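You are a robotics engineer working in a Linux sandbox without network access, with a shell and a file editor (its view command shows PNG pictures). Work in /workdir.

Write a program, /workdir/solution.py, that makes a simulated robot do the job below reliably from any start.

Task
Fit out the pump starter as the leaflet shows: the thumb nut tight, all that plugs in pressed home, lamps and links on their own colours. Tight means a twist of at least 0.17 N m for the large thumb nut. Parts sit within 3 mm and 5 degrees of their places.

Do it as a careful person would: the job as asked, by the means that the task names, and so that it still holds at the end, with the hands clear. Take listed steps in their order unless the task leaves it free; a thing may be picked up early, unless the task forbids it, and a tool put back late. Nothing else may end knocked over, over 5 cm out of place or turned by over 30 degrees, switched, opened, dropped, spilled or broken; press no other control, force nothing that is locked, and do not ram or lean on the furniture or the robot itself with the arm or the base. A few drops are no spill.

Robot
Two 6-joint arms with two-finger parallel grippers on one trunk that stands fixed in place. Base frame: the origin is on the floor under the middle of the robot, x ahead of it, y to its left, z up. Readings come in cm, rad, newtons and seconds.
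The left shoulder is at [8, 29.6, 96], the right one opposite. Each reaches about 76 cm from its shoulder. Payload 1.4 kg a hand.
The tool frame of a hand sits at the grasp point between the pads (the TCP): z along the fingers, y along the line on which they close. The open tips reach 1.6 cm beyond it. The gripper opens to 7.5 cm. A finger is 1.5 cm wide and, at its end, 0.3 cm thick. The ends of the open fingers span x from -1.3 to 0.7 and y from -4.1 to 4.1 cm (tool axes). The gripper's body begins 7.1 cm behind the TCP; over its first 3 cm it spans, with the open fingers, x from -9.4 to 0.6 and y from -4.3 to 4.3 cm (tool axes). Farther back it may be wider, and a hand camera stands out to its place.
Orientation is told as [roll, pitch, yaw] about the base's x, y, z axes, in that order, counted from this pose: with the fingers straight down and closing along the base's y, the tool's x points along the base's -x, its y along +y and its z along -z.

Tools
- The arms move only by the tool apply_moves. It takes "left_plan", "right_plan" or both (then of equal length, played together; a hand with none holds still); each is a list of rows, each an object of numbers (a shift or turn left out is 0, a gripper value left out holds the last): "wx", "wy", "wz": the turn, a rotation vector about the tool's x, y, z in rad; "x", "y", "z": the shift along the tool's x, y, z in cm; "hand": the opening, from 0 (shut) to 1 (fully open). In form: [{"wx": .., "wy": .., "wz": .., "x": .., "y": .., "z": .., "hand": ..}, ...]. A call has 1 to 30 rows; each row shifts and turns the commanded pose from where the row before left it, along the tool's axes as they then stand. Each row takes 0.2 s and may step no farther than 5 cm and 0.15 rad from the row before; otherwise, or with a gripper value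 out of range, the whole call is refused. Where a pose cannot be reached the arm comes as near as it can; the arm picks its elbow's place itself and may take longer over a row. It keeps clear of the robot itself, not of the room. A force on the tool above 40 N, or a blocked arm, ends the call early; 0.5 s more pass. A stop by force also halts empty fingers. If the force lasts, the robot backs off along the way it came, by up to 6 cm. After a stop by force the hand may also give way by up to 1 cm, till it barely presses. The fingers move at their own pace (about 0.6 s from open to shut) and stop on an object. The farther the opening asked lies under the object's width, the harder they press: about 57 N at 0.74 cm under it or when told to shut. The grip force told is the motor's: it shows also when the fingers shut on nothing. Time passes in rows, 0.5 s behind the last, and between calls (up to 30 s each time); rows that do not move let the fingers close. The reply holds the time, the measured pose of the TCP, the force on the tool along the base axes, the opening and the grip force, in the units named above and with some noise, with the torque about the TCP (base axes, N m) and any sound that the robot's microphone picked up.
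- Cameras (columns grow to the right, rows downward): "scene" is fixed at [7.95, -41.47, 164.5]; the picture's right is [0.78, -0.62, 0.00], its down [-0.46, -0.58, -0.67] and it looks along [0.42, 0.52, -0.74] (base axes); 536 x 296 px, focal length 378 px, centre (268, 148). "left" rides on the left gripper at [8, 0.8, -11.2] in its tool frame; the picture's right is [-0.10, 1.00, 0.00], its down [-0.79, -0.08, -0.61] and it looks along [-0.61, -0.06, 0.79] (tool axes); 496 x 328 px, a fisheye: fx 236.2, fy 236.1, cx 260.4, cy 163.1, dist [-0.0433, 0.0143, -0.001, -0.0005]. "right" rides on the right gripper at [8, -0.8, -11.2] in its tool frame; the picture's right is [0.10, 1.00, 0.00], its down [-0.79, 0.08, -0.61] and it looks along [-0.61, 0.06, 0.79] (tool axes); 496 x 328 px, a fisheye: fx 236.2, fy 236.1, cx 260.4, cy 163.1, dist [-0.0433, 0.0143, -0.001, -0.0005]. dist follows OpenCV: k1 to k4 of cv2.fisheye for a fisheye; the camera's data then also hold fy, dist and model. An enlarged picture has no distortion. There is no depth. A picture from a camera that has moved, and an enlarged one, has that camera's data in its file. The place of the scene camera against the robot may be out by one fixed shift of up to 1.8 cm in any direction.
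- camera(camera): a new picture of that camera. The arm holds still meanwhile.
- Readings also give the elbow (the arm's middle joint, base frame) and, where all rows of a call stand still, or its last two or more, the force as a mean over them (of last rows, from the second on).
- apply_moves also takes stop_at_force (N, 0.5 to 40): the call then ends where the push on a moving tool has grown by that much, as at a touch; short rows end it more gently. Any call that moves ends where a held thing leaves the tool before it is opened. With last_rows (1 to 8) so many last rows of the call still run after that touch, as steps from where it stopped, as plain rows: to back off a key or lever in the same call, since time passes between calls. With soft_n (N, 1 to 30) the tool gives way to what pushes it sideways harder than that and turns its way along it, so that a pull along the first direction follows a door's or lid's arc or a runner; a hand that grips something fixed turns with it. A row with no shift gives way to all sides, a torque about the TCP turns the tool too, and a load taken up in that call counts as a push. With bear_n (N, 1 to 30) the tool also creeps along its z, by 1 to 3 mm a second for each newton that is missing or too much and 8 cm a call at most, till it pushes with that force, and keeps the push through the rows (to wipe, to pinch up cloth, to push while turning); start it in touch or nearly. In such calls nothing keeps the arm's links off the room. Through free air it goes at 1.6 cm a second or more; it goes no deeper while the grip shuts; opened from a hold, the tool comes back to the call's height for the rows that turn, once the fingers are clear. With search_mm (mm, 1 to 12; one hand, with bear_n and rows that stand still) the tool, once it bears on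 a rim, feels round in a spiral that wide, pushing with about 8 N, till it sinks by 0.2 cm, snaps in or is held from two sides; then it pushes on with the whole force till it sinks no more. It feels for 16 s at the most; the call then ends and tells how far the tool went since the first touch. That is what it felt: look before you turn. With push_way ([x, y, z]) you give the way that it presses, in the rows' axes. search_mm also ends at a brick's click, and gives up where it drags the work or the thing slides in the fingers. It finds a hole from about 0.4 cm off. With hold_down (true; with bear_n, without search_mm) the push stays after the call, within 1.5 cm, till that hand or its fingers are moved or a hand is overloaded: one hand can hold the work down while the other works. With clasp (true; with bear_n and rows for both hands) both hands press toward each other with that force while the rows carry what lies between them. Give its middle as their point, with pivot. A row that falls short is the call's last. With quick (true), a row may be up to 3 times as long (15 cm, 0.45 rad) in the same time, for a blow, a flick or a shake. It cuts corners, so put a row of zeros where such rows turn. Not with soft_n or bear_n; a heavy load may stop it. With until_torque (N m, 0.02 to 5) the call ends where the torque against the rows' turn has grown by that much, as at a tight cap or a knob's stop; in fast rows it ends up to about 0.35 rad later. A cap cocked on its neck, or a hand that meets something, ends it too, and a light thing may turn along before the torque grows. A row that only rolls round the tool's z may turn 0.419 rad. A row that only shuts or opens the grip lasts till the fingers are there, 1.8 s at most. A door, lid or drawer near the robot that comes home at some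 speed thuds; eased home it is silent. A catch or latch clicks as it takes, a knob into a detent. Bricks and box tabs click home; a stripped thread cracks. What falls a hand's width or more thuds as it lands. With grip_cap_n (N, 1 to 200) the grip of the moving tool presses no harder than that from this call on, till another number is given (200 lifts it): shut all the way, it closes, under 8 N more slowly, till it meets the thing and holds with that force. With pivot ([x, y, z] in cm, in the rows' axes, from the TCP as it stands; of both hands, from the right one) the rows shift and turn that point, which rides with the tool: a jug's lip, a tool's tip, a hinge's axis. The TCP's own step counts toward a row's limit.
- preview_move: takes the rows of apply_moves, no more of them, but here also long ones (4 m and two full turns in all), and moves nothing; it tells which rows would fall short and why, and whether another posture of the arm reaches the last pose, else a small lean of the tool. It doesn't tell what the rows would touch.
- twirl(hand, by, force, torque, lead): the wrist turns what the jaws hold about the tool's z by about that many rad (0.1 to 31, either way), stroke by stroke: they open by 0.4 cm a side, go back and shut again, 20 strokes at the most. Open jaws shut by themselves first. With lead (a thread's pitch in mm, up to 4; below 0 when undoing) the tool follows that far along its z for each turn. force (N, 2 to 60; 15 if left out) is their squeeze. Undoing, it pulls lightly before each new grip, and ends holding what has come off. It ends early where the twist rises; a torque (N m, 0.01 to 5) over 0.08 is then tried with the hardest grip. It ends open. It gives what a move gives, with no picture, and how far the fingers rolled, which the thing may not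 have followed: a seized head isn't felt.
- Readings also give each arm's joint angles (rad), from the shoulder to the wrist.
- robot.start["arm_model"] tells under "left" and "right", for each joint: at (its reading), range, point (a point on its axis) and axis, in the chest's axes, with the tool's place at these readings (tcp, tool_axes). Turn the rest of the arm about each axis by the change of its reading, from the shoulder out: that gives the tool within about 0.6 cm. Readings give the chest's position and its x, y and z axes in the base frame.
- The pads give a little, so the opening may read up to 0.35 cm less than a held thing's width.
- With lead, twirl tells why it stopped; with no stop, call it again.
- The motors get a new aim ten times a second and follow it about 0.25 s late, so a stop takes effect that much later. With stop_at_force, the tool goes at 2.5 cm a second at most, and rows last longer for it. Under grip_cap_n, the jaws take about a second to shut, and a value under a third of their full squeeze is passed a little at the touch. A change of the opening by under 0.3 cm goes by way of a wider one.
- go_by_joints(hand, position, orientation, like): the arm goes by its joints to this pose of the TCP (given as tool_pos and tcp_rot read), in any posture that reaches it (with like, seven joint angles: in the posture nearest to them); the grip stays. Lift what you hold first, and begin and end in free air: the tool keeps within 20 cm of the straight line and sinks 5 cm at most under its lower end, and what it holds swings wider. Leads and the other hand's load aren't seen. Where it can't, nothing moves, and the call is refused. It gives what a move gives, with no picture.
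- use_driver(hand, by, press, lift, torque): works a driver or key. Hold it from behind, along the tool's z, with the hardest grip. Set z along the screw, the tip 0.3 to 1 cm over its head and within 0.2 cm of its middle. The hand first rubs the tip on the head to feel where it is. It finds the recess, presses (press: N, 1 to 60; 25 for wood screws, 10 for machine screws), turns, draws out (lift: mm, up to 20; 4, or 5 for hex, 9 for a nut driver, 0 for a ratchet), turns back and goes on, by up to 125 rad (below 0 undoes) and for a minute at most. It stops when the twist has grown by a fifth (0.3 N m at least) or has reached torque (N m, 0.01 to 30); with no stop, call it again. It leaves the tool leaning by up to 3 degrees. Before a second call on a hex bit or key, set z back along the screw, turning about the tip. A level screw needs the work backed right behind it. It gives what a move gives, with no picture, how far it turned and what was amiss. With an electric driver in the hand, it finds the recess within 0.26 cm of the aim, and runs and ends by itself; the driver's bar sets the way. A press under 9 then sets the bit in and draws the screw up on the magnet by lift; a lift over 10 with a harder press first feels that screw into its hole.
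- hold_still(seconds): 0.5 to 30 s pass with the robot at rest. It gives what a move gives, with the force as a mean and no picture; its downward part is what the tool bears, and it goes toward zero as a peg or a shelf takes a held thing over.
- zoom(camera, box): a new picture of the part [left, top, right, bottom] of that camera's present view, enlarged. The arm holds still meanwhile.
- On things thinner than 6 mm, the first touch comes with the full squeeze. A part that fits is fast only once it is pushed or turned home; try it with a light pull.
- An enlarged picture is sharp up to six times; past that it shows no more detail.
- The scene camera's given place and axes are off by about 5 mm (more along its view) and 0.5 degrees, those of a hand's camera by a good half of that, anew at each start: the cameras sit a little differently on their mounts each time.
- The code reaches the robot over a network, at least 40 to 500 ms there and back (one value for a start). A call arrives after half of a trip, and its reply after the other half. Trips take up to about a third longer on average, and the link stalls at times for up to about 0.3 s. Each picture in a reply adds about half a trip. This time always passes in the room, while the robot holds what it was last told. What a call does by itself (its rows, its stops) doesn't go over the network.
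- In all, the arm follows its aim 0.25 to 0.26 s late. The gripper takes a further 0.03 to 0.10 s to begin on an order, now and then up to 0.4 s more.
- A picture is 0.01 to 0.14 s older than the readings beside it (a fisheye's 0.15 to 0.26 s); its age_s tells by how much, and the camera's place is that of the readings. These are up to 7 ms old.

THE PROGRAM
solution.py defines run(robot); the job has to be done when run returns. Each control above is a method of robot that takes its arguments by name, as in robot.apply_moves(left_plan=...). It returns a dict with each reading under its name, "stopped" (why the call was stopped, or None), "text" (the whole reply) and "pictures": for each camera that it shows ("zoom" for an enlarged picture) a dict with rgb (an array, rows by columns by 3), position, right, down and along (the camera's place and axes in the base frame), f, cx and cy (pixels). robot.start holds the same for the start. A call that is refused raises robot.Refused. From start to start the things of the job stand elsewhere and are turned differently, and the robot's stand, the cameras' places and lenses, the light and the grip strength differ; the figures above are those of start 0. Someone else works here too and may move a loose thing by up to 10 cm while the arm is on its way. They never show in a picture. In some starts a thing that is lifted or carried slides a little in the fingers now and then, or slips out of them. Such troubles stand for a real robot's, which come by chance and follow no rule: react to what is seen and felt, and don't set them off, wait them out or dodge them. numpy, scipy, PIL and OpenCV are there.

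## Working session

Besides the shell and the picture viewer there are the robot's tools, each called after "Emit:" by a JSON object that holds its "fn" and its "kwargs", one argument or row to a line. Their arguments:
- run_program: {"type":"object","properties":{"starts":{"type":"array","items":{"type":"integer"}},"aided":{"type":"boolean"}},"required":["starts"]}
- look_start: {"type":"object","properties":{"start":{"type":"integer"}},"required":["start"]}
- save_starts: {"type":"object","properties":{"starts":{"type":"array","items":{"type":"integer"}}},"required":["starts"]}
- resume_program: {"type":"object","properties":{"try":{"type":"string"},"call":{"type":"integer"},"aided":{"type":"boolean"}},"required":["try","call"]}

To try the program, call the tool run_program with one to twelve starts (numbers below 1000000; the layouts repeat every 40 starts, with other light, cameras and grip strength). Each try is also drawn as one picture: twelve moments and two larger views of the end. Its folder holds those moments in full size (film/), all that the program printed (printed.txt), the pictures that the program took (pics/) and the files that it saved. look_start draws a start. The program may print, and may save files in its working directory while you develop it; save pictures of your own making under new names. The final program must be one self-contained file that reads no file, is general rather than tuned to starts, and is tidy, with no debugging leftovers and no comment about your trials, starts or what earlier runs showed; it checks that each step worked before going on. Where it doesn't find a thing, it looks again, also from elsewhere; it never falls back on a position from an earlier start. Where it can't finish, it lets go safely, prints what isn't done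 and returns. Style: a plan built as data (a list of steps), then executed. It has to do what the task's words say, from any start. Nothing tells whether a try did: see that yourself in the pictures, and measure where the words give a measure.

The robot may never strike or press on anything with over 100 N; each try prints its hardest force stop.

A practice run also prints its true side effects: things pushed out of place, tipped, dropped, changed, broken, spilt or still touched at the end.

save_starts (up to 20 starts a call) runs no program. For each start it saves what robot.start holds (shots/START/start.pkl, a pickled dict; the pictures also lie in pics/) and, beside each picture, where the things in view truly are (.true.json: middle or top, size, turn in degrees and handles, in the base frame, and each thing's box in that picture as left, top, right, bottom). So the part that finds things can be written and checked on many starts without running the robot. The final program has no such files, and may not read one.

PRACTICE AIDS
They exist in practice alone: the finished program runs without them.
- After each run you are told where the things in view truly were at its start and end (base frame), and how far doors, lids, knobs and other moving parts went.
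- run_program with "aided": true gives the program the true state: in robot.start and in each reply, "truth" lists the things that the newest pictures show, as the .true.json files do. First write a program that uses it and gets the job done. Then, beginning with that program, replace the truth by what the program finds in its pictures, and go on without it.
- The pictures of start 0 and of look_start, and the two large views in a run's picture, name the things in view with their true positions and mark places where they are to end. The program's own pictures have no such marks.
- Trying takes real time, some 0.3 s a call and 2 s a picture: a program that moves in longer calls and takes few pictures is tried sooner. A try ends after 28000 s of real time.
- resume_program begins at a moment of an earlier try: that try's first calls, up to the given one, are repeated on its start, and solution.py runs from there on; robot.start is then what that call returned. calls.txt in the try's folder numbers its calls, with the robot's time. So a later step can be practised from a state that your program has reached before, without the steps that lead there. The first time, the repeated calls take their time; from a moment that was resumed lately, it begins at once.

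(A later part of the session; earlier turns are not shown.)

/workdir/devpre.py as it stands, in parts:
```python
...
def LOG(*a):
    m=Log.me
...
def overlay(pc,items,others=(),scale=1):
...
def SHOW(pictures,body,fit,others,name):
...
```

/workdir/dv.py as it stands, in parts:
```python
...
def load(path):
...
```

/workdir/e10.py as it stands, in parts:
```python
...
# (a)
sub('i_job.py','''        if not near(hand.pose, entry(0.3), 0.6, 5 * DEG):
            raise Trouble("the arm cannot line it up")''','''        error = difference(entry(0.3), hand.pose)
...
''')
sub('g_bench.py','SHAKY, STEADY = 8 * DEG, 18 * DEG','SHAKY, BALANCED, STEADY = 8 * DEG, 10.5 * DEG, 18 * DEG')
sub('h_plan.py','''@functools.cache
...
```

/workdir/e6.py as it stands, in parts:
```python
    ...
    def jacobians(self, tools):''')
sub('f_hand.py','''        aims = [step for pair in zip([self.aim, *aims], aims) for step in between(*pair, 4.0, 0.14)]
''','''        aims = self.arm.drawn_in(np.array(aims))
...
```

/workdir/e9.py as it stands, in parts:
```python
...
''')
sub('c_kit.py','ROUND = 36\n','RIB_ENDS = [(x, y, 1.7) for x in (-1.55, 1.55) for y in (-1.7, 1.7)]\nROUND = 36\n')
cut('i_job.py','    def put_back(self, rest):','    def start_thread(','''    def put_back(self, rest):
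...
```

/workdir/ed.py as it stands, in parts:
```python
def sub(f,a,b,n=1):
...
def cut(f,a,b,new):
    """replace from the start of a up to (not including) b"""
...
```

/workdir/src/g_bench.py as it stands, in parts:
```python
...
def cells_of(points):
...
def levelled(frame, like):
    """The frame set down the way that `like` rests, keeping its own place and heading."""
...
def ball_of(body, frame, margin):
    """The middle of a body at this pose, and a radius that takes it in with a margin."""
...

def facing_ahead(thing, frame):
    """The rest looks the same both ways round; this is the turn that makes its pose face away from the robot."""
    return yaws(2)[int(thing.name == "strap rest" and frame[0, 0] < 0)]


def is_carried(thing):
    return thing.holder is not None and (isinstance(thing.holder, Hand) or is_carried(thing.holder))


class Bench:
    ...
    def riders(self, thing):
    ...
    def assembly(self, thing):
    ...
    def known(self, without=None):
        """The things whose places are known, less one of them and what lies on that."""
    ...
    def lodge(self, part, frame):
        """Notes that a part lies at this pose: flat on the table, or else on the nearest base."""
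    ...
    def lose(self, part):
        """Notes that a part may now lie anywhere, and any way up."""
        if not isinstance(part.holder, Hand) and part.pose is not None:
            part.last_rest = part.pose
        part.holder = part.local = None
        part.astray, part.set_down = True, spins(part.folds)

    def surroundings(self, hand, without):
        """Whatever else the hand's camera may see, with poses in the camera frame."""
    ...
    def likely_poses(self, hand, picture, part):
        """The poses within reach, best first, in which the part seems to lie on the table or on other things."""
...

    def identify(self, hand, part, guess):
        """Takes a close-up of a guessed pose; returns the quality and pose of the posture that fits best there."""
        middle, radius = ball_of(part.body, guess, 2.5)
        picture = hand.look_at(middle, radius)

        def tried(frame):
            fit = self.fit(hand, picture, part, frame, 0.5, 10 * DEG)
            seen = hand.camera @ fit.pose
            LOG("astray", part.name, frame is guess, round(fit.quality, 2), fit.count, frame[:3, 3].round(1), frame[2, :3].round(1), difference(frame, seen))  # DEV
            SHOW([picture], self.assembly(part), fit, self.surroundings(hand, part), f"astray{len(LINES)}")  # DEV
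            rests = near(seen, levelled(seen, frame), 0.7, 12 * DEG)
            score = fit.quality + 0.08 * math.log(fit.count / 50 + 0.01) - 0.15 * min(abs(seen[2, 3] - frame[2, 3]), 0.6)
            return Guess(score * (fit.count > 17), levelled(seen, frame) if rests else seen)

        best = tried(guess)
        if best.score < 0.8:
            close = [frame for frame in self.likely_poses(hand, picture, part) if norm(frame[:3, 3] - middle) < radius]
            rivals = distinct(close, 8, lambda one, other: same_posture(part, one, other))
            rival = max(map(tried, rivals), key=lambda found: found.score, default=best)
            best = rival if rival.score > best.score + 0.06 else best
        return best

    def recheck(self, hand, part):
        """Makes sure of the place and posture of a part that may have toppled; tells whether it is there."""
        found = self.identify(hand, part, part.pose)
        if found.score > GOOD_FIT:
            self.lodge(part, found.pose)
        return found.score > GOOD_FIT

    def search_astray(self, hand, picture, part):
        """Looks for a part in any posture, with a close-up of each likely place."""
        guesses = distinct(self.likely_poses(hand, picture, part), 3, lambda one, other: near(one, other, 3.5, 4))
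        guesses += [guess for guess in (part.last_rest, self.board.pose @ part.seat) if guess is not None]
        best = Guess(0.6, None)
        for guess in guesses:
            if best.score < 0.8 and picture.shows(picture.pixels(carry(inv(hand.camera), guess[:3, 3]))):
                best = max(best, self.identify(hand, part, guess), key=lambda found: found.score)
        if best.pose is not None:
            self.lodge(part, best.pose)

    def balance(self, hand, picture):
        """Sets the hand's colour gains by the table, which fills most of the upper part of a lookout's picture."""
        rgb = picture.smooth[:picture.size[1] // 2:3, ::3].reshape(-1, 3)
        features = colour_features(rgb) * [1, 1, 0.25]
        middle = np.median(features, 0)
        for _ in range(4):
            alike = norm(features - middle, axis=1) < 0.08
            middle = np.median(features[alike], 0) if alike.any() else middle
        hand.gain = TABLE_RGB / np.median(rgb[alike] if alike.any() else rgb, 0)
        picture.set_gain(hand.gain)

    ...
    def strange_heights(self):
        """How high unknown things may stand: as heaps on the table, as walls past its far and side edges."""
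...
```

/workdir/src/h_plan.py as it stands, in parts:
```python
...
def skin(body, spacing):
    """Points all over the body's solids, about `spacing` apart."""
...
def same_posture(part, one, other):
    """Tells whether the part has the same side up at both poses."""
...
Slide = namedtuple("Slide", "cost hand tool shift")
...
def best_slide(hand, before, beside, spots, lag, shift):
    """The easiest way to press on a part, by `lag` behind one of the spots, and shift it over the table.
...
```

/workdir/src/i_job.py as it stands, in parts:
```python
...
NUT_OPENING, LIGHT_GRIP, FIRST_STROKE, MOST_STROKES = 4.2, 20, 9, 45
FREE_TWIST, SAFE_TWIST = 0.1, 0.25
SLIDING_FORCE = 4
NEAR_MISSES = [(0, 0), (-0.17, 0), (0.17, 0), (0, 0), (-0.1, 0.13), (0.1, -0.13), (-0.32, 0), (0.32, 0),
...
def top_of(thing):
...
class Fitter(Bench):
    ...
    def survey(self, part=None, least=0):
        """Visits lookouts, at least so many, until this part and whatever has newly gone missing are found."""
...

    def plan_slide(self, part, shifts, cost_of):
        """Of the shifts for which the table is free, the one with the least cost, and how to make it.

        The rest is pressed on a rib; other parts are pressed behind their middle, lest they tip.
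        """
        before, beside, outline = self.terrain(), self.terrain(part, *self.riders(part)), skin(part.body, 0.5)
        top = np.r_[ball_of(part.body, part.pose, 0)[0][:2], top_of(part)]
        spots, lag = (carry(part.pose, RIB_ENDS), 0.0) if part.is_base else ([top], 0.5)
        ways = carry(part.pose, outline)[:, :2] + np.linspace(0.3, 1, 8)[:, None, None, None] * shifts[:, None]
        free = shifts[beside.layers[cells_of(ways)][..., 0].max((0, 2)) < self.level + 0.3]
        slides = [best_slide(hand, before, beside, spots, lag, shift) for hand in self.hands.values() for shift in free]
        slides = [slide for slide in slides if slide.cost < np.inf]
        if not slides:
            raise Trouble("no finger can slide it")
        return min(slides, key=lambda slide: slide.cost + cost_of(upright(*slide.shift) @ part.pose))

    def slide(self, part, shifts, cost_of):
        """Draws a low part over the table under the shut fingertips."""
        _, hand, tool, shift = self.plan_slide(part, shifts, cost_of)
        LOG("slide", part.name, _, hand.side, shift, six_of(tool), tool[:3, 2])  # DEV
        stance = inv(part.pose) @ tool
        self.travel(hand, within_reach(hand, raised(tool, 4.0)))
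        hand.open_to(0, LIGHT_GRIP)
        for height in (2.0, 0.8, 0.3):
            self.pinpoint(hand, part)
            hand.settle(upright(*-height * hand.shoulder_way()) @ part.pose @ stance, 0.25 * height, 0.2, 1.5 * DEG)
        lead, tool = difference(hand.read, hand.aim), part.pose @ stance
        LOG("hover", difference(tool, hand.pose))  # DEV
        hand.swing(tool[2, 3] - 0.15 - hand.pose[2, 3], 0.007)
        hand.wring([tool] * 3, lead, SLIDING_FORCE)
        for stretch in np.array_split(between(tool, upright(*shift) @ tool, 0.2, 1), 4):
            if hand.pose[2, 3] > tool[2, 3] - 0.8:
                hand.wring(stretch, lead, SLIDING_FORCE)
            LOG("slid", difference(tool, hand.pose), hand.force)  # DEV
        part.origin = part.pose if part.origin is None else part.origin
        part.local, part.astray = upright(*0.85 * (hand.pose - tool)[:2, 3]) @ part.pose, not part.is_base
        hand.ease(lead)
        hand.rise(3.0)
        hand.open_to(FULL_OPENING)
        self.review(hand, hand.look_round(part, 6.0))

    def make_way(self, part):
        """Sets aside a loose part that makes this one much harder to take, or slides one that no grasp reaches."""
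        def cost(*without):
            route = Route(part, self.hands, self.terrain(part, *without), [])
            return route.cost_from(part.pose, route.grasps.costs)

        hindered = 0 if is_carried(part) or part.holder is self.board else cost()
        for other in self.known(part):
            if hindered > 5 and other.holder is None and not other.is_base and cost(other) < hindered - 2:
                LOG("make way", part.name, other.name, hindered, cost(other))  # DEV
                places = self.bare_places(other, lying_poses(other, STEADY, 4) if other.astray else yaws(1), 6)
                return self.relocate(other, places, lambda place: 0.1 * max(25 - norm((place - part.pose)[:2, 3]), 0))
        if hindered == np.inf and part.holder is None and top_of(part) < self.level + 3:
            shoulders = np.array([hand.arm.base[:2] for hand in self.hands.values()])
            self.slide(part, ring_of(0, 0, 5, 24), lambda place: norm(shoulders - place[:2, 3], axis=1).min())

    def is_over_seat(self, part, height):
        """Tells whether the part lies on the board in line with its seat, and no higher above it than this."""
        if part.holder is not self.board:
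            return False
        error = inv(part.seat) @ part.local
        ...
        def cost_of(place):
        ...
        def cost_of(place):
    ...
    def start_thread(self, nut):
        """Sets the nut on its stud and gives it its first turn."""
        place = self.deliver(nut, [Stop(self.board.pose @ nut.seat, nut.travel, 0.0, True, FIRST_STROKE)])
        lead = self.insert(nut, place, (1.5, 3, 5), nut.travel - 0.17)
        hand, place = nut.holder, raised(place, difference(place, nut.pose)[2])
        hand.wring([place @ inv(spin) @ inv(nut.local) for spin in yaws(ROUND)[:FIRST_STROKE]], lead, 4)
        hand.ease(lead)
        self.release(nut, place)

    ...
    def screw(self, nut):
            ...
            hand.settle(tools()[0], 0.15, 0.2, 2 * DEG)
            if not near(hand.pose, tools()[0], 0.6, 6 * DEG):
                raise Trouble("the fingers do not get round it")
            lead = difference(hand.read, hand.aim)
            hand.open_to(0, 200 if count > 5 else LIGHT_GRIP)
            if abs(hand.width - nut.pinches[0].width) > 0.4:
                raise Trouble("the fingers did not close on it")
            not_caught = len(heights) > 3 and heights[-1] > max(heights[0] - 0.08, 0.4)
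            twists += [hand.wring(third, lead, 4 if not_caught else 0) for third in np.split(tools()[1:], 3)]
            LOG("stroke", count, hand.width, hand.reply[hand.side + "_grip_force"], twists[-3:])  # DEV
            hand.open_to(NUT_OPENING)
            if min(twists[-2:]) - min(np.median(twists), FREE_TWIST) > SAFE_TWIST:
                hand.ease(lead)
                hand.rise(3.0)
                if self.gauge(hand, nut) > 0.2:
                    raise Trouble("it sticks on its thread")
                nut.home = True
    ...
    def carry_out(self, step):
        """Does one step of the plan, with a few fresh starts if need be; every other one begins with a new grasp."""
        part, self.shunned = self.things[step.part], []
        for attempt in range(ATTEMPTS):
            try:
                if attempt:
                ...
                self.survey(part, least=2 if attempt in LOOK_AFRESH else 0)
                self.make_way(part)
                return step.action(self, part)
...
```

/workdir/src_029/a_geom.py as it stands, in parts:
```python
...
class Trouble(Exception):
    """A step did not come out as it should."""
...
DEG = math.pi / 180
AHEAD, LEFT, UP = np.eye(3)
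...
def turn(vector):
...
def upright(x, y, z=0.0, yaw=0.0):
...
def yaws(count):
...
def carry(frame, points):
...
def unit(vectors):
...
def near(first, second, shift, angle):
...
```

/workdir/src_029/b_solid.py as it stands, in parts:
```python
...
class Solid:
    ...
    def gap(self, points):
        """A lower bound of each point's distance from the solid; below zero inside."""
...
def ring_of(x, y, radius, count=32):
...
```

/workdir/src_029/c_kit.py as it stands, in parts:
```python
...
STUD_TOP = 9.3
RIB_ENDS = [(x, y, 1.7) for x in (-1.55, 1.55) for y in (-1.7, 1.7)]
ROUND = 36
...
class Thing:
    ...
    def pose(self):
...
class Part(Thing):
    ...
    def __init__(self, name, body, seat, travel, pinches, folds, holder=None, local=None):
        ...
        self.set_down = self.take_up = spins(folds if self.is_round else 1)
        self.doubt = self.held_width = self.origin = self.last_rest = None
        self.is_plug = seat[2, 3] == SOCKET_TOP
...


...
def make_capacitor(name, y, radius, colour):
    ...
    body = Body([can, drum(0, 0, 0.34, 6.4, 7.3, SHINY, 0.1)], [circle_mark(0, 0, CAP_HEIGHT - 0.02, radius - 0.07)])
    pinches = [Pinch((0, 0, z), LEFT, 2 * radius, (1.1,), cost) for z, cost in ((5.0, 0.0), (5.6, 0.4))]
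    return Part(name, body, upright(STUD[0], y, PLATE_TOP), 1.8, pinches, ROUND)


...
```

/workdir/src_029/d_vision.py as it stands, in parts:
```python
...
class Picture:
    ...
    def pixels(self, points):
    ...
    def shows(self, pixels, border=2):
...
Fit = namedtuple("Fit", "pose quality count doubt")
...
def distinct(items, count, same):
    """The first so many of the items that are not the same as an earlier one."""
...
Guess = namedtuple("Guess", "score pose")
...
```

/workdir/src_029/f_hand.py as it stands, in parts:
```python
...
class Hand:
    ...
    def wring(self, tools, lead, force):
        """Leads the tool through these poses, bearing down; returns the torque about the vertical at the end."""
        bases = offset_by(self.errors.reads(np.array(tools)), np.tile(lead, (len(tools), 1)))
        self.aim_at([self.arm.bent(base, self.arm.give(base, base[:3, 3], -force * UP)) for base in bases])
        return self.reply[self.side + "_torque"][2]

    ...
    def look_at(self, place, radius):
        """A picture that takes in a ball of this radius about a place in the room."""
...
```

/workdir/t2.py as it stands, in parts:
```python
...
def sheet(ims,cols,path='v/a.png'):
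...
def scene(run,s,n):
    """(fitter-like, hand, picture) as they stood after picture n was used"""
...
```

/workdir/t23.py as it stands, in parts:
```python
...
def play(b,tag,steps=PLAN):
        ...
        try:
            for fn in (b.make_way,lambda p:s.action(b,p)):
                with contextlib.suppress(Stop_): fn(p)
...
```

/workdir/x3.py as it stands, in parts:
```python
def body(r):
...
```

View /workdir/v/a.png

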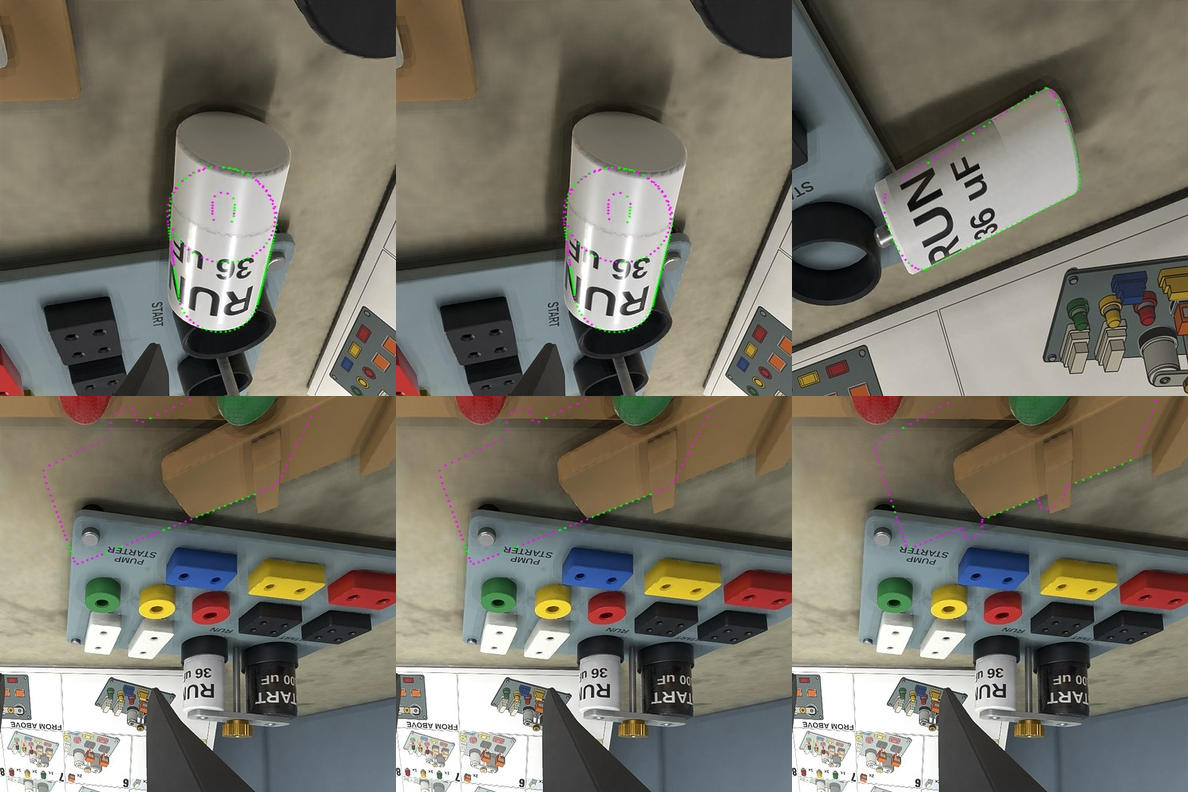

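```bash
cd /workdir && cat > e11.py <<'EOF'
from ed import *
cut('g_bench.py','def facing_ahead(','def is_carried(','''def half_turns(thing):
    """The half turns about x, y and z that leave the outline of the thing's largest solid as it is."""
    centre = pose(place=max(thing.body.solids, key=lambda solid: solid.radius).centre)
    return [centre @ pose(turn(math.pi * axis)) @ inv(centre) for axis in np.eye(3)]


def usual_way(thing, frame):
    """The rest looks the same both ways round, the strap both ways up; this turn makes their poses the usual ones."""
    if thing.name == "strap rest" and frame[0, 0] < 0:
        return half_turns(thing)[2]
    return half_turns(thing)[1] if thing.name == "strap" and frame[2, 2] < 0 else np.eye(4)


''')
sub('g_bench.py','facing_ahead(','usual_way(',0)
sub('g_bench.py','''        if not isinstance(part.holder, Hand) and part.pose is not None:
            part.last_rest = part.pose
''','''        if part.pose is not None:
            part.lost_at, part.last_rest = part.pose, part.last_rest if is_carried(part) else part.pose
''')
sub('c_kit.py','self.doubt = self.held_width = self.origin = self.last_rest = None','self.doubt = self.held_width = self.origin = self.last_rest = self.lost_at = None')
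cut('g_bench.py','    def identify(','    def recheck(','''    def unsoundness(self, part, terrain, points):
        """By how much a part with these points would hang in the air, or sink into the ground or another thing."""
        cells, middle = cells_of(points), points.mean(0)
        inside = min(solid.gap(carry(inv(thing.pose), middle)) for thing in self.known(part) for solid in thing.body.solids)
        hanging, sunk = (points[:, 2] - terrain.layers[cells][:, 2]).min(), (self.ground[cells] - points[:, 2]).max()
        return np.clip(max(hanging - 0.15, sunk, -10 * (inside + 0.3)), 0, 2)

    def identify(self, hand, part, guess):
        """Takes a close-up of a guessed pose; returns the score and pose of the posture that fits best there."""
        middle, radius = ball_of(part.body, guess, 2.5)
        picture, terrain, outline = hand.look_at(middle, radius), self.terrain(part), skin(part.body, 0.8)

        def scored(fit, seen):
            LOG("astray", part.name, round(fit.quality, 2), fit.count, round(self.unsoundness(part, terrain, carry(seen, outline)), 1), seen[:3, 3].round(1), seen[:3, 2].round(1), seen[2, :3].round(1))  # DEV
            unsound = self.unsoundness(part, terrain, carry(seen, outline))
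            return Guess((fit.quality + 0.08 * math.log(fit.count / 50 + 0.01) - 0.15 * unsound) * (fit.count > 17), seen)

        def tried(frame):
            fit = self.fit(hand, picture, part, frame, 0.5, 10 * DEG)
            free = scored(fit, hand.camera @ fit.pose)
            if not near(free.pose, levelled(free.pose, frame), 1.0, 15 * DEG):
                return free
            fit = self.fit(hand, picture, part, levelled(free.pose, frame), [0.4, 0.4, 0.15], np.array([1, 1, 5]) * DEG)
            return improved(scored(fit, levelled(hand.camera @ fit.pose, frame)), [free], 0.04)

        def alike(one, other):
            return same_posture(part, one, other) and one[:3, 2] @ other[:3, 2] > 0.7 and near(one, other, 2.0, 4)

        best = tried(guess)
        if best.score < 0.8:
            close = [frame for frame in self.likely_poses(hand, picture, part) if norm(frame[:3, 3] - middle) < radius + 2]
            best = improved(best, map(tried, distinct(close, 10, alike)), 0.06)
            best = improved(best, [tried(best.pose)], 0.03)
        flips = half_turns(part)[:1 if part.is_round else 3 // part.folds + part.folds - 1]
        best = improved(best, (tried(best.pose @ flip) for flip in flips), 0.03)
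        SHOW([picture], self.assembly(part), Fit(inv(hand.camera) @ best.pose, 0, 0, 0), self.surroundings(hand, part), "astray")  # DEV
        LOG("identified", part.name, best.score, best.pose[:3, 3].round(1), best.pose[:3, 2].round(2))  # DEV
        return best

''')
sub('g_bench.py','flips = half_turns(part)[:1 if part.is_round else 3 // part.folds + part.folds - 1]\n        best = improved(best, (tried(best.pose @ flip) for flip in flips), 0.03)',
 'best = improved(best, [tried(best.pose @ flip) for flip in half_turns(part)[:1 if part.folds > 1 else 3]], 0.03)')
sub('g_bench.py','def is_carried(','''def improved(best, rivals, margin):
    """The best guess so far, unless one of its rivals scores higher by this margin."""
    rival = max(rivals, key=lambda guess: guess.score, default=best)
    return rival if rival.score > best.score + margin else best


def is_carried(''')
cut('g_bench.py','    def search_astray(','    def balance(','''    def search_astray(self, hand, picture, part):
        """Looks for a part in any posture, with a close-up of each likely place; it is likelier near where it was lost."""
        guesses = distinct(self.likely_poses(hand, picture, part), 3, lambda one, other: near(one, other, 3.5, 4))
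        guesses += [guess for guess in (part.last_rest, self.board.pose @ part.seat) if guess is not None]
        best = Guess(0.52, None)
        for guess in guesses:
            if best.score < 0.75 and picture.shows(picture.pixels(carry(inv(hand.camera), guess[:3, 3]))):
                score, found = self.identify(hand, part, guess)
                away = 8 if part.lost_at is None else min(norm((found - part.lost_at)[:2, 3]), 15)
                best = improved(best, [Guess(score - 0.01 * away, found)], 0)
        if best.pose is not None:
            self.lodge(part, best.pose)

''')
sub('c_kit.py','for z, cost in ((5.0, 0.0), (5.6, 0.4))]','\n               for z, cost in ((5.0, 0.0), (5.6, 0.4), (3.4, 1.0), (1.6, 1.5))]')
sub('c_kit.py','cost) \n','cost)\n')
# slide
sub('c_kit.py','RIB_ENDS = [(x, y, 1.7) for x in (-1.55, 1.55) for y in (-1.7, 1.7)]','BETWEEN_RIBS = [(x, y, 0.68) for x in (-1.5, 1.5) for y in (-0.4, 0, 0.4)]')
sub('i_job.py','SLIDING_FORCE = 4','SLIDING_FORCES, SLIDING_DRAG = (4, 9), 0.7')
cut('i_job.py','    def plan_slide(','    def slide(','''    def plan_slide(self, part, shifts, cost_of):
        """Of the shifts for which the table is free, the one with the least cost, and how to make it.

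        The rest is pressed between its ribs; other parts are pressed behind their middle, lest they tip.
        """
        before, beside, outline = self.terrain(), self.terrain(part, *self.riders(part)), skin(part.body, 0.5)
        top = np.r_[ball_of(part.body, part.pose, 0)[0][:2], top_of(part)]
        spots, lag = (carry(part.pose, BETWEEN_RIBS), 0.0) if part.is_base else ([top], 0.5)
        slides = []
        for shift, hand in itertools.product(shifts, self.hands.values()):
            way = carry(part.pose, outline)[:, :2] + np.linspace(0.3, 1, 8)[:, None, None] * shift
            crowded = beside.layers[cells_of(way)].max((0, 1)) > self.level + 0.3
            if not crowded[0]:
                slide = best_slide(hand, before, beside, spots, lag, shift)
                slides.append(slide._replace(cost=slide.cost + 0.7 * crowded.sum() + cost_of(upright(*shift) @ part.pose)))
        if not any(slide.cost < np.inf for slide in slides):
            raise Trouble("no finger can slide it")
        return min(slides, key=lambda slide: slide.cost)

''')
sub('i_job.py','''        hand.wring([tool] * 3, lead, SLIDING_FORCE)
''','''        force = SLIDING_FORCES[part.is_base]
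        hand.wring([tool] * 3, lead, -force * UP)
''')
sub('i_job.py','hand.wring(stretch, lead, SLIDING_FORCE)','hand.wring(stretch, lead, force * np.r_[SLIDING_DRAG * unit(shift), -1])')
sub('i_job.py','for spin in yaws(ROUND)[:FIRST_STROKE]], lead, 4)','for spin in yaws(ROUND)[:FIRST_STROKE]], lead, -4 * UP)')
sub('i_job.py','hand.wring(third, lead, 4 if not_caught else 0)','hand.wring(third, lead, -4 * not_caught * UP)')
sub('f_hand.py','poses, bearing down; returns','poses, bearing with this force; returns')
sub('f_hand.py','base[:3, 3], -force * UP)) for base','base[:3, 3], force)) for base')
sub('i_job.py','''        if hindered == np.inf and part.holder is None and top_of(part) < self.level + 3:
            shoulders = np.array([hand.arm.base[:2] for hand in self.hands.values()])
            self.slide(part, ring_of(0, 0, 5, 24), lambda place: norm(shoulders - place[:2, 3], axis=1).min())
''','''        shoulders = np.array([hand.arm.base[:2] for hand in self.hands.values()])
        for _ in range(3):
            if hindered > HOPELESS and part.holder is None and top_of(part) < self.level + 3:
                self.slide(part, ring_of(0, 0, 5, 24), lambda place: norm(shoulders - place[:2, 3], axis=1).min())
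                self.survey(part)
                hindered = cost()
''')
sub('i_job.py','SLIDING_FORCES, SLIDING_DRAG = (4, 9), 0.7','SLIDING_FORCES, SLIDING_DRAG, HOPELESS = (4, 9), 0.7, 1000')
EOF
python e11.py && grep -n "^Fit\|^Guess\|^def distinct" -A3 src/d_vision.py | head -30; python build.py x0.py
```

```text
191:Fit = namedtuple("Fit", "pose quality count doubt")
192-COARSE, FINE = (8, 4, 2, 1, 1), (3, 1, 1)
193-
194-
--
217:def distinct(items, count, same):
218-    """The first so many of the items that are not the same as an earlier one."""
219-    kept = []
220-    for item in items:
--
302:Guess = namedtuple("Guess", "score pose")
303-
304-
305-def search_ground(picture, camera, body, rests, heights, hidden, known):
```

```bash
cd /workdir && cat > e12.py <<'EOF'
from ed import *
sub('i_job.py','SLIDING_FORCES, SLIDING_DRAG, HOPELESS = (4, 9), 0.7, 1000','SLIDING_FORCES, SLIDING_DRAG = (4, 9), 0.7')
sub('i_job.py','''        slides = []
        for shift, hand''','''        slides = [Slide(np.inf, None, None, None)]
        for shift, hand''')
sub('i_job.py','''        if not any(slide.cost < np.inf for slide in slides):
            raise Trouble("no finger can slide it")
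''','')
sub('i_job.py','''        """Draws a low part over the table under the shut fingertips."""
        _, hand, tool, shift = self.plan_slide(part, shifts, cost_of)
        LOG("slide", part.name, _, hand.side''','''        """Draws a low part over the table under the shut fingertips, if they can get at it."""
        cost, hand, tool, shift = self.plan_slide(part, shifts, cost_of)
        if cost == np.inf:
            return
        LOG("slide", part.name, cost, hand.side''')
sub('i_job.py','hindered > HOPELESS and','hindered >= hopeless and')
sub('i_job.py','''    def make_way(self, part):
        """Sets aside a loose part that makes this one much harder to take, or slides one that no grasp reaches."""''',
'''    def make_way(self, part, hopeless):
        """Sets aside a loose part that makes this one much harder to take; slides one whose grasps are hopeless."""''')
sub('i_job.py','self.make_way(part)','self.make_way(part, np.inf if attempt < 3 else 9)')
sub('/workdir/t23.py','b.make_way,','lambda p:b.make_way(p,np.inf),')
EOF
python e12.py && python build.py x0.py && cat > t26.py <<'EOF'
from t2 import *
import V; V.ECHO=True
def prep(run,s,n):
    f,h,pc=scene(run,s,n); f.shunned=[]
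    st=pickle.load(open(sorted(glob.glob(f'runs/{run:03d}_start{s}/state_*.pkl'))[0],'rb')); f.table_votes=st['votes'].astype(np.float32); f.ground=f.level+f.strange_heights()
    for k,x in f.hands.items(): x.arm=type('A',(),{'base':np.array([6,30 if k=='left' else -30,96.])}); x.errors=type('E',(),{'sightings':[1]})
    h.look_at=lambda *a: pc
    return f,h,pc
def lying(x,y,z,yaw): return upright(x,y,z,yaw)@pose(turn([0,1.5708,0]))
ims=[]
def case(run,s,n,name,guess):
    f,h,pc=prep(run,s,n); t=f.things[name]; f.lose(t); t0=time.time(); print('---',s,n)
    b=f.identify(h,t,guess); print(round(time.time()-t0,1),'s')
    ims.append(cv2.resize(overlay(pc,[(t.body,inv(h.camera)@b.pose)],f.surroundings(h,t)),(400,400)))
if __name__=='__main__':
    _L=LOG
    def LOG(*a):
        if a[0]!='astray' or len(sys.argv)>1: _L(*a)
    V.LOG=LOG
    case(25,139,884,'thumb nut',lying(42.1,10.1,74.8,0))
    case(29,117,61,'run capacitor',lying(66,19.8,75.7,1.6))
    case(29,117,79,'run capacitor',lying(66.6,19.9,75.7,1.6))
    case(29,117,89,'run capacitor',lying(65.2,18.6,75.7,1.6))
    case(29,117,105,'run capacitor',lying(66.8,20.1,75.7,1.6))
    case(29,117,107,'run capacitor',upright(73.5,38.6,74))
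    case(29,117,63,'run capacitor',lying(76.7,-1.2,76.1,1.6))
    sheet(ims,4)
EOF
OMP_NUM_THREADS=1 python t26.py | cut -c1-150; W=150 ./L 29 29 'astray' | awk -F'[][]' '$2>=380 && $2<=397' | head -20;  W=150 ./L 29 142 'astray' | awk -F'[][]' '$2>=770 && $2<=797' | head -20
```

```text
--- 139 884
[385] astray thumb nut True .75 18 [57. 2.5 77.5] [-. . -1.] [-.065 .052 -.007 .006 -.012 .008]
[385] astray thumb nut False .75 18 [57. 2.5 77.5] [-. . -1.] [-.065 .052 -.007 .006 -.012 .008]
[385] astray thumb nut False .84 42 [57. 2.5 76.1] [. . 1.] [-.217 .148 -.111 -.026 -.066 -.011]
[385] astray thumb nut False .74 35 [57.5 2.1 76.8] [-.6 -.5 .5] [-.287 .24 -.217 -.012 -.136 .062]
[385] astray thumb nut False .69 35 [57.6 2. 77.3] [.8 -.6 .] [.22 .047 .187 .025 .015 .214]
[395] astray thumb nut True .7 83 [57.5 3.2 75.3] [. -. 1.] [.05 -.068 -.06 . -.011 .056]
[395] astray thumb nut False .77 44 [57.3 4.1 75.6] [-.6 -.5 .5] [.171 -.674 -.132 -.115 .01 .063]
[395] astray thumb nut False .48 30 [57.1 4.2 76.] [.8 -.6 .] [.106 -.383 .11 -.101 -.005 -.027]
[395] astray thumb nut False .66 83 [57.4 4.8 76.1] [. . 1.] [.078 -1.403 -.694 -.004 .002 .032]
[395] astray thumb nut False .6 34 [57.6 3.1 77.5] [-. . -1.] [-.028 -.159 -.663 .133 .038 .01]
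[775] astray strap rest True .15 12 [48.7 -2.4 76.8] [-. . -1.] [.098 .504 .119 -.335 .044 .168]
[775] astray strap rest False .15 12 [48.7 -2.4 76.8] [-. . -1.] [.098 .504 .119 -.335 .044 .168]
[775] astray strap rest False .22 14 [49.2 -1.9 75.1] [. . 1.] [-.636 1.461 .08 -.186 -.115 .294]
[775] astray strap rest False .16 16 [47.1 .5 77.5] [-1. . .] [.003 -.629 -.372 .027 -.321 -.385]
[775] astray strap rest False .3 15 [47.5 -3.9 77.5] [1. . .] [-.066 -.114 -.152 .056 .01 -.027]
[776] astray strap rest True .5 22 [49.4 .9 75.1] [. . 1.] [-.333 -.073 -.577 -.305 .204 .233]
[776] astray strap rest False .89 57 [46.8 2.5 75.1] [. . 1.] [-.193 .033 .945 -.221 .373 .056]
[776] astray strap rest False .81 43 [46.8 2.5 76.8] [-. . -1.] [-.076 .162 -.005 -.2 .392 .225]
[776] astray strap rest False .47 30 [45.2 1.8 77.5] [-1. . .] [.225 -.292 -.135 .136 -.31 .174]
[776] astray strap rest False .49 31 [45.2 1.8 77.5] [1. . .] [.238 -.362 -.121 .109 -.322 .26]
[781] astray strap rest True .95 112 [46.9 2.7 76.] [-.4 . .9] [-.241 -.147 .255 -.001 -.002 -.009]Traceback (most recent call last):
  File "/workdir/t26.py", line 20, in <module>
    case(25,139,884,'thumb nut',lying(42.1,10.1,74.8,0))
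    ~~~~^^^^^^^^^^^^^^^^^^^^^^^^^^^^^^^^^^^^^^^^^^^^^^^^
  File "/workdir/t26.py", line 13, in case
    b=f.identify(h,t,guess); print(round(time.time()-t0,1),'s')
  File "/workdir/src/g_bench.py", line 246, in identify
    best = tried(guess)
  File "/workdir/src/g_bench.py", line 237, in tried
    free = scored(fit, hand.camera @ fit.pose)
  File "/workdir/src/g_bench.py", line 231, in scored
    LOG("astray", part.name, round(fit.quality, 2), fit.count, round(self.unsoundness(part, terrain, carry(seen, outline)), 1), seen[:3, 3].round(1), seen[:3, 2].round(1), seen[2, :3].round(1))  # DEV
    ~~~^^^^^^^^^^^^^^^^^^^^^^^^^^^^^^^^^^^^^^^^^^^^^^^^^^^^^^^^^^^^^^^^^^^^^^^^^^^^^^^^^^^^^^^^^^^^^^^^^^^^^^^^^^^^^^^^^^^^^^^^^^^^^^^^^^^^^^^^^^^^^^^^^^^^^^^^^^^^^^^^^^^^^^^^^^^^^^^^^^^^^^^^^^
  File "/workdir/t26.py", line 18, in LOG
    if a[0]!='astray' or len(sys.argv)>1: _L(*a)
                             ^^^
NameError: name 'sys' is not defined. Did you forget to import 'sys'?
```

View /workdir/v/a.png

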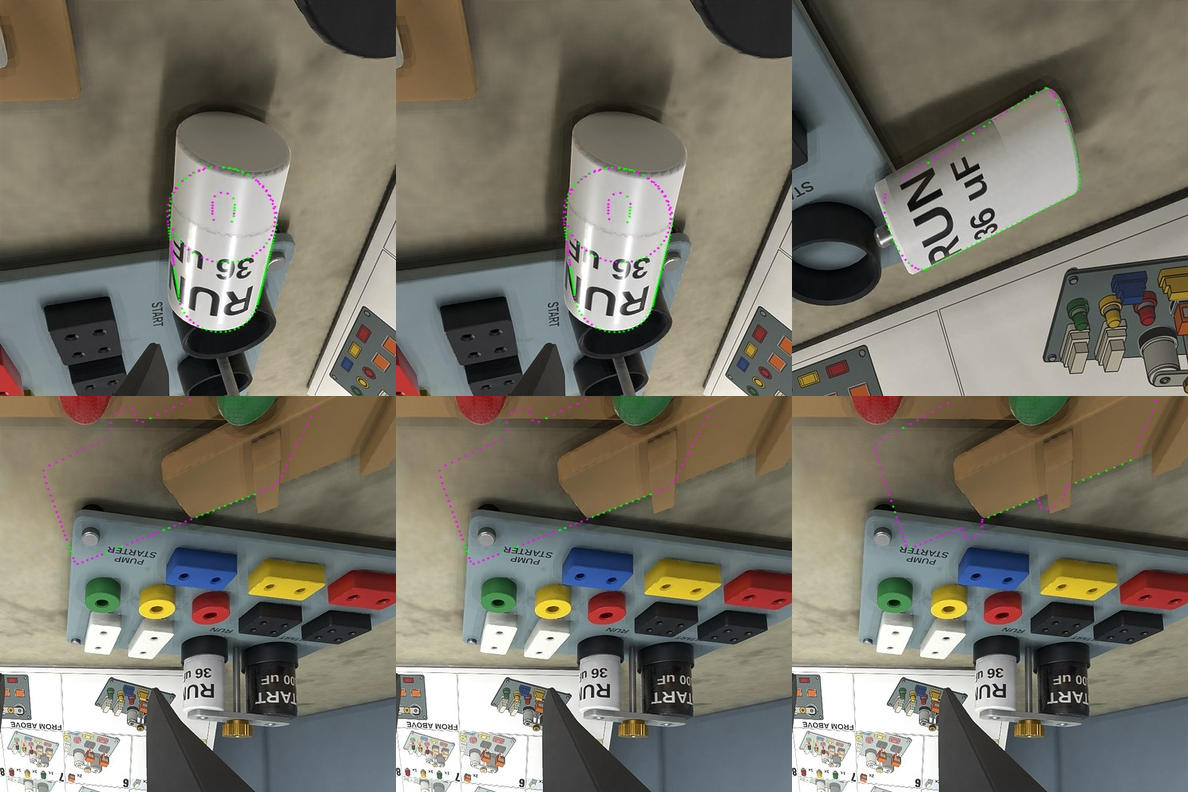

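```bash
cd /workdir && sed -i '1a import sys' t26.py && sed -i "s/^    sheet(ims,4)/    case(29,29,385,'thumb nut',upright(57,2.5,76.1)); case(29,29,395,'thumb nut',upright(57.5,3.2,75.3)); case(29,142,776,'strap rest',upright(49.4,.9,75.1,.5)); case(29,149,131,'run capacitor',None)\n    sheet(ims,4)/; s/f.lose(t); t0/guess=t.pose if guess is None else guess; f.lose(t); t0/; s/(400,400)/(300,300)/" t26.py && OMP_NUM_THREADS=1 python t26.py 2>&1 | cut -c1-150
```

```text
--- 139 884
identified thumb nut 0.805 [42.  10.2 75.1] [ 0.99 -0.   -0.17]
0.7 s
--- 117 61
identified run capacitor 0.887 [64.4 20.  77.1] [ 0.08  0.97 -0.21]
3.4 s
--- 117 79
identified run capacitor 0.898 [64.5 20.  77. ] [ 0.09  0.97 -0.21]
3.1 s
--- 117 89
identified run capacitor 0.955 [64.5 20.1 77.1] [ 0.06  0.98 -0.18]
3.0 s
--- 117 105
identified run capacitor 0.977 [64.5 20.  77. ] [ 0.09  0.97 -0.21]
3.7 s
--- 117 107
identified run capacitor 0.729 [73.2 38.  80.7] [ 0.12  0.15 -0.98]
3.9 s
--- 117 63
identified run capacitor 0.577 [ 77.  -11.4  76.3] [-0.34  0.93  0.13]
4.7 s
--- 29 385
identified thumb nut 0.958 [56.6  2.7 76.1] [0. 0. 1.]
0.2 s
--- 29 395
identified thumb nut 0.776 [57.6  3.1 75.2] [-0.01  0.02  1.  ]
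4.7 s
--- 142 776
identified strap rest 0.963 [46.5  2.4 76.2] [0.36 0.24 0.9 ]
3.8 s
--- 149 131
Traceback (most recent call last):
  File "/workdir/t26.py", line 28, in <module>
    case(29,29,385,'thumb nut',upright(57,2.5,76.1)); case(29,29,395,'thumb nut',upright(57.5,3.2,75.3)); case(29,142,776,'strap rest',upright(49.4,.9
                                                                                                                                                      
  File "/workdir/t26.py", line 14, in case
    b=f.identify(h,t,guess); print(round(time.time()-t0,1),'s')
  File "/workdir/src/g_bench.py", line 227, in identify
    middle, radius = ball_of(part.body, guess, 2.5)
                     ~~~~~~~^^^^^^^^^^^^^^^^^^^^^^^
  File "/workdir/src/g_bench.py", line 40, in ball_of
    points = points_of(body, frame)
  File "/workdir/src/g_bench.py", line 35, in points_of
    return carry(frame, np.concatenate([solid.points for solid in body.solids]))
  File "/workdir/src/a_geom.py", line 68, in carry
    return np.asarray(points, float) @ frame[:3, :3].T + frame[:3, 3]
                                       ~~~~~^^^^^^^^
TypeError: 'NoneType' object is not subscriptable
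```

View /workdir/v/a.png

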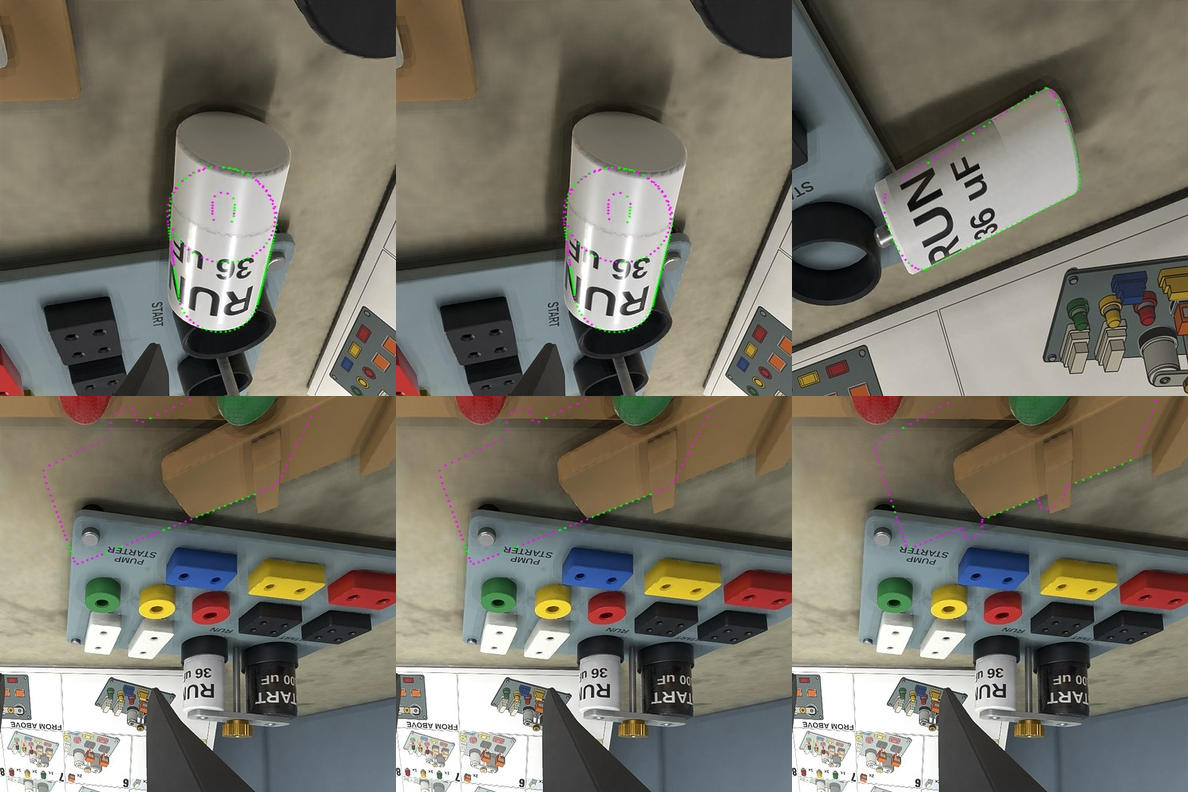

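```bash
cd /workdir && sed -i "s/; case(29,149,131,'run capacitor',None)//" t26.py && OMP_NUM_THREADS=1 python t26.py v 2>&1 | cut -c1-110 | sed 's/astray //; s/run capacitor//' | awk '/^---/{n=0; p=($3==61||$3==89||$3==385)} p{a[++n]=$0} /^identified/&&p{print a[1]; for(i=(n>9?n-8:2);i<=n;i++)print a[i]}'
```

```text
--- 117 61
 0.64 56 0.0 [64.7 26.5 75.7] [ 0.2 -1.   0. ] [0.7 0.7 0. ]
 0.41 32 2.0 [64.8 25.  75.5] [ 0.8  0.1 -0.5] [ 0.6  0.6 -0.5]
 0.28 23 0.0 [60.  24.8 75.7] [ 1.  0. -0.] [ 0.7  0.7 -0. ]
 0.27 22 0.0 [60.  24.8 75.7] [1. 0. 0.] [0.7 0.7 0. ]
 0.84 78 0.0 [64.4 20.  77.1] [ 0.1  1.  -0.2] [ 0.7  0.7 -0.2]
 0.87 81 0.0 [64.4 20.  77.1] [ 0.1  1.  -0.2] [ 0.7  0.7 -0.2]
 0.82 79 0.0 [65.  26.4 75.7] [-0.1 -1.   0.2] [ 0.7 -0.7  0.2]
 0.79 76 0.0 [65.  26.4 75.7] [-0.1 -1.   0.2] [ 0.7 -0.7  0.2]
identified  0.887 [64.4 20.  77.1] [ 0.08  0.97 -0.21]
--- 117 89
 0.33 33 0.0 [63.8 23.4 75.9] [ 1.  -0.3 -0. ] [ 0.7  0.7 -0. ]
 0.36 36 0.0 [63.7 23.3 75.7] [ 1.  -0.2  0. ] [0.7 0.7 0. ]
 0.47 45 0.2 [65.  29.8 75.3] [-0.  -1.   0.1] [0.7 0.7 0.1]
 0.42 49 0.0 [64.7 28.9 75.7] [ 0. -1.  0.] [0.7 0.7 0. ]
 0.82 139 0.0 [64.5 20.  77.1] [ 0.1  1.  -0.2] [ 0.7  0.6 -0.2]
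 0.85 150 0.0 [64.5 20.1 77.1] [ 0.1  1.  -0.2] [ 0.7  0.6 -0.2]
 0.81 88 0.0 [65.  26.5 75.7] [-0.1 -1.   0.2] [ 0.7 -0.7  0.2]
 0.75 83 0.0 [64.9 26.5 75.8] [-0.1 -1.   0.2] [ 0.7 -0.6  0.2]
identified  0.955 [64.5 20.1 77.1] [ 0.06  0.98 -0.18]
--- 29 385
thumb nut 0.8 41 0.0 [56.8  2.6 76. ] [-0.1  0.   1. ] [ 0.1 -0.   1. ]
thumb nut 0.96 48 0.0 [56.6  2.7 76.1] [0. 0. 1.] [0. 0. 1.]
thumb nut 0.92 22 0.3 [56.5  2.8 77.9] [ 0. -0. -1.] [ 0.  0. -1.]
thumb nut 0.91 21 0.3 [56.6  2.7 77.9] [-0. -0. -1.] [ 0.  0. -1.]
identified thumb nut 0.958 [56.6  2.7 76.1] [0. 0. 1.]
```

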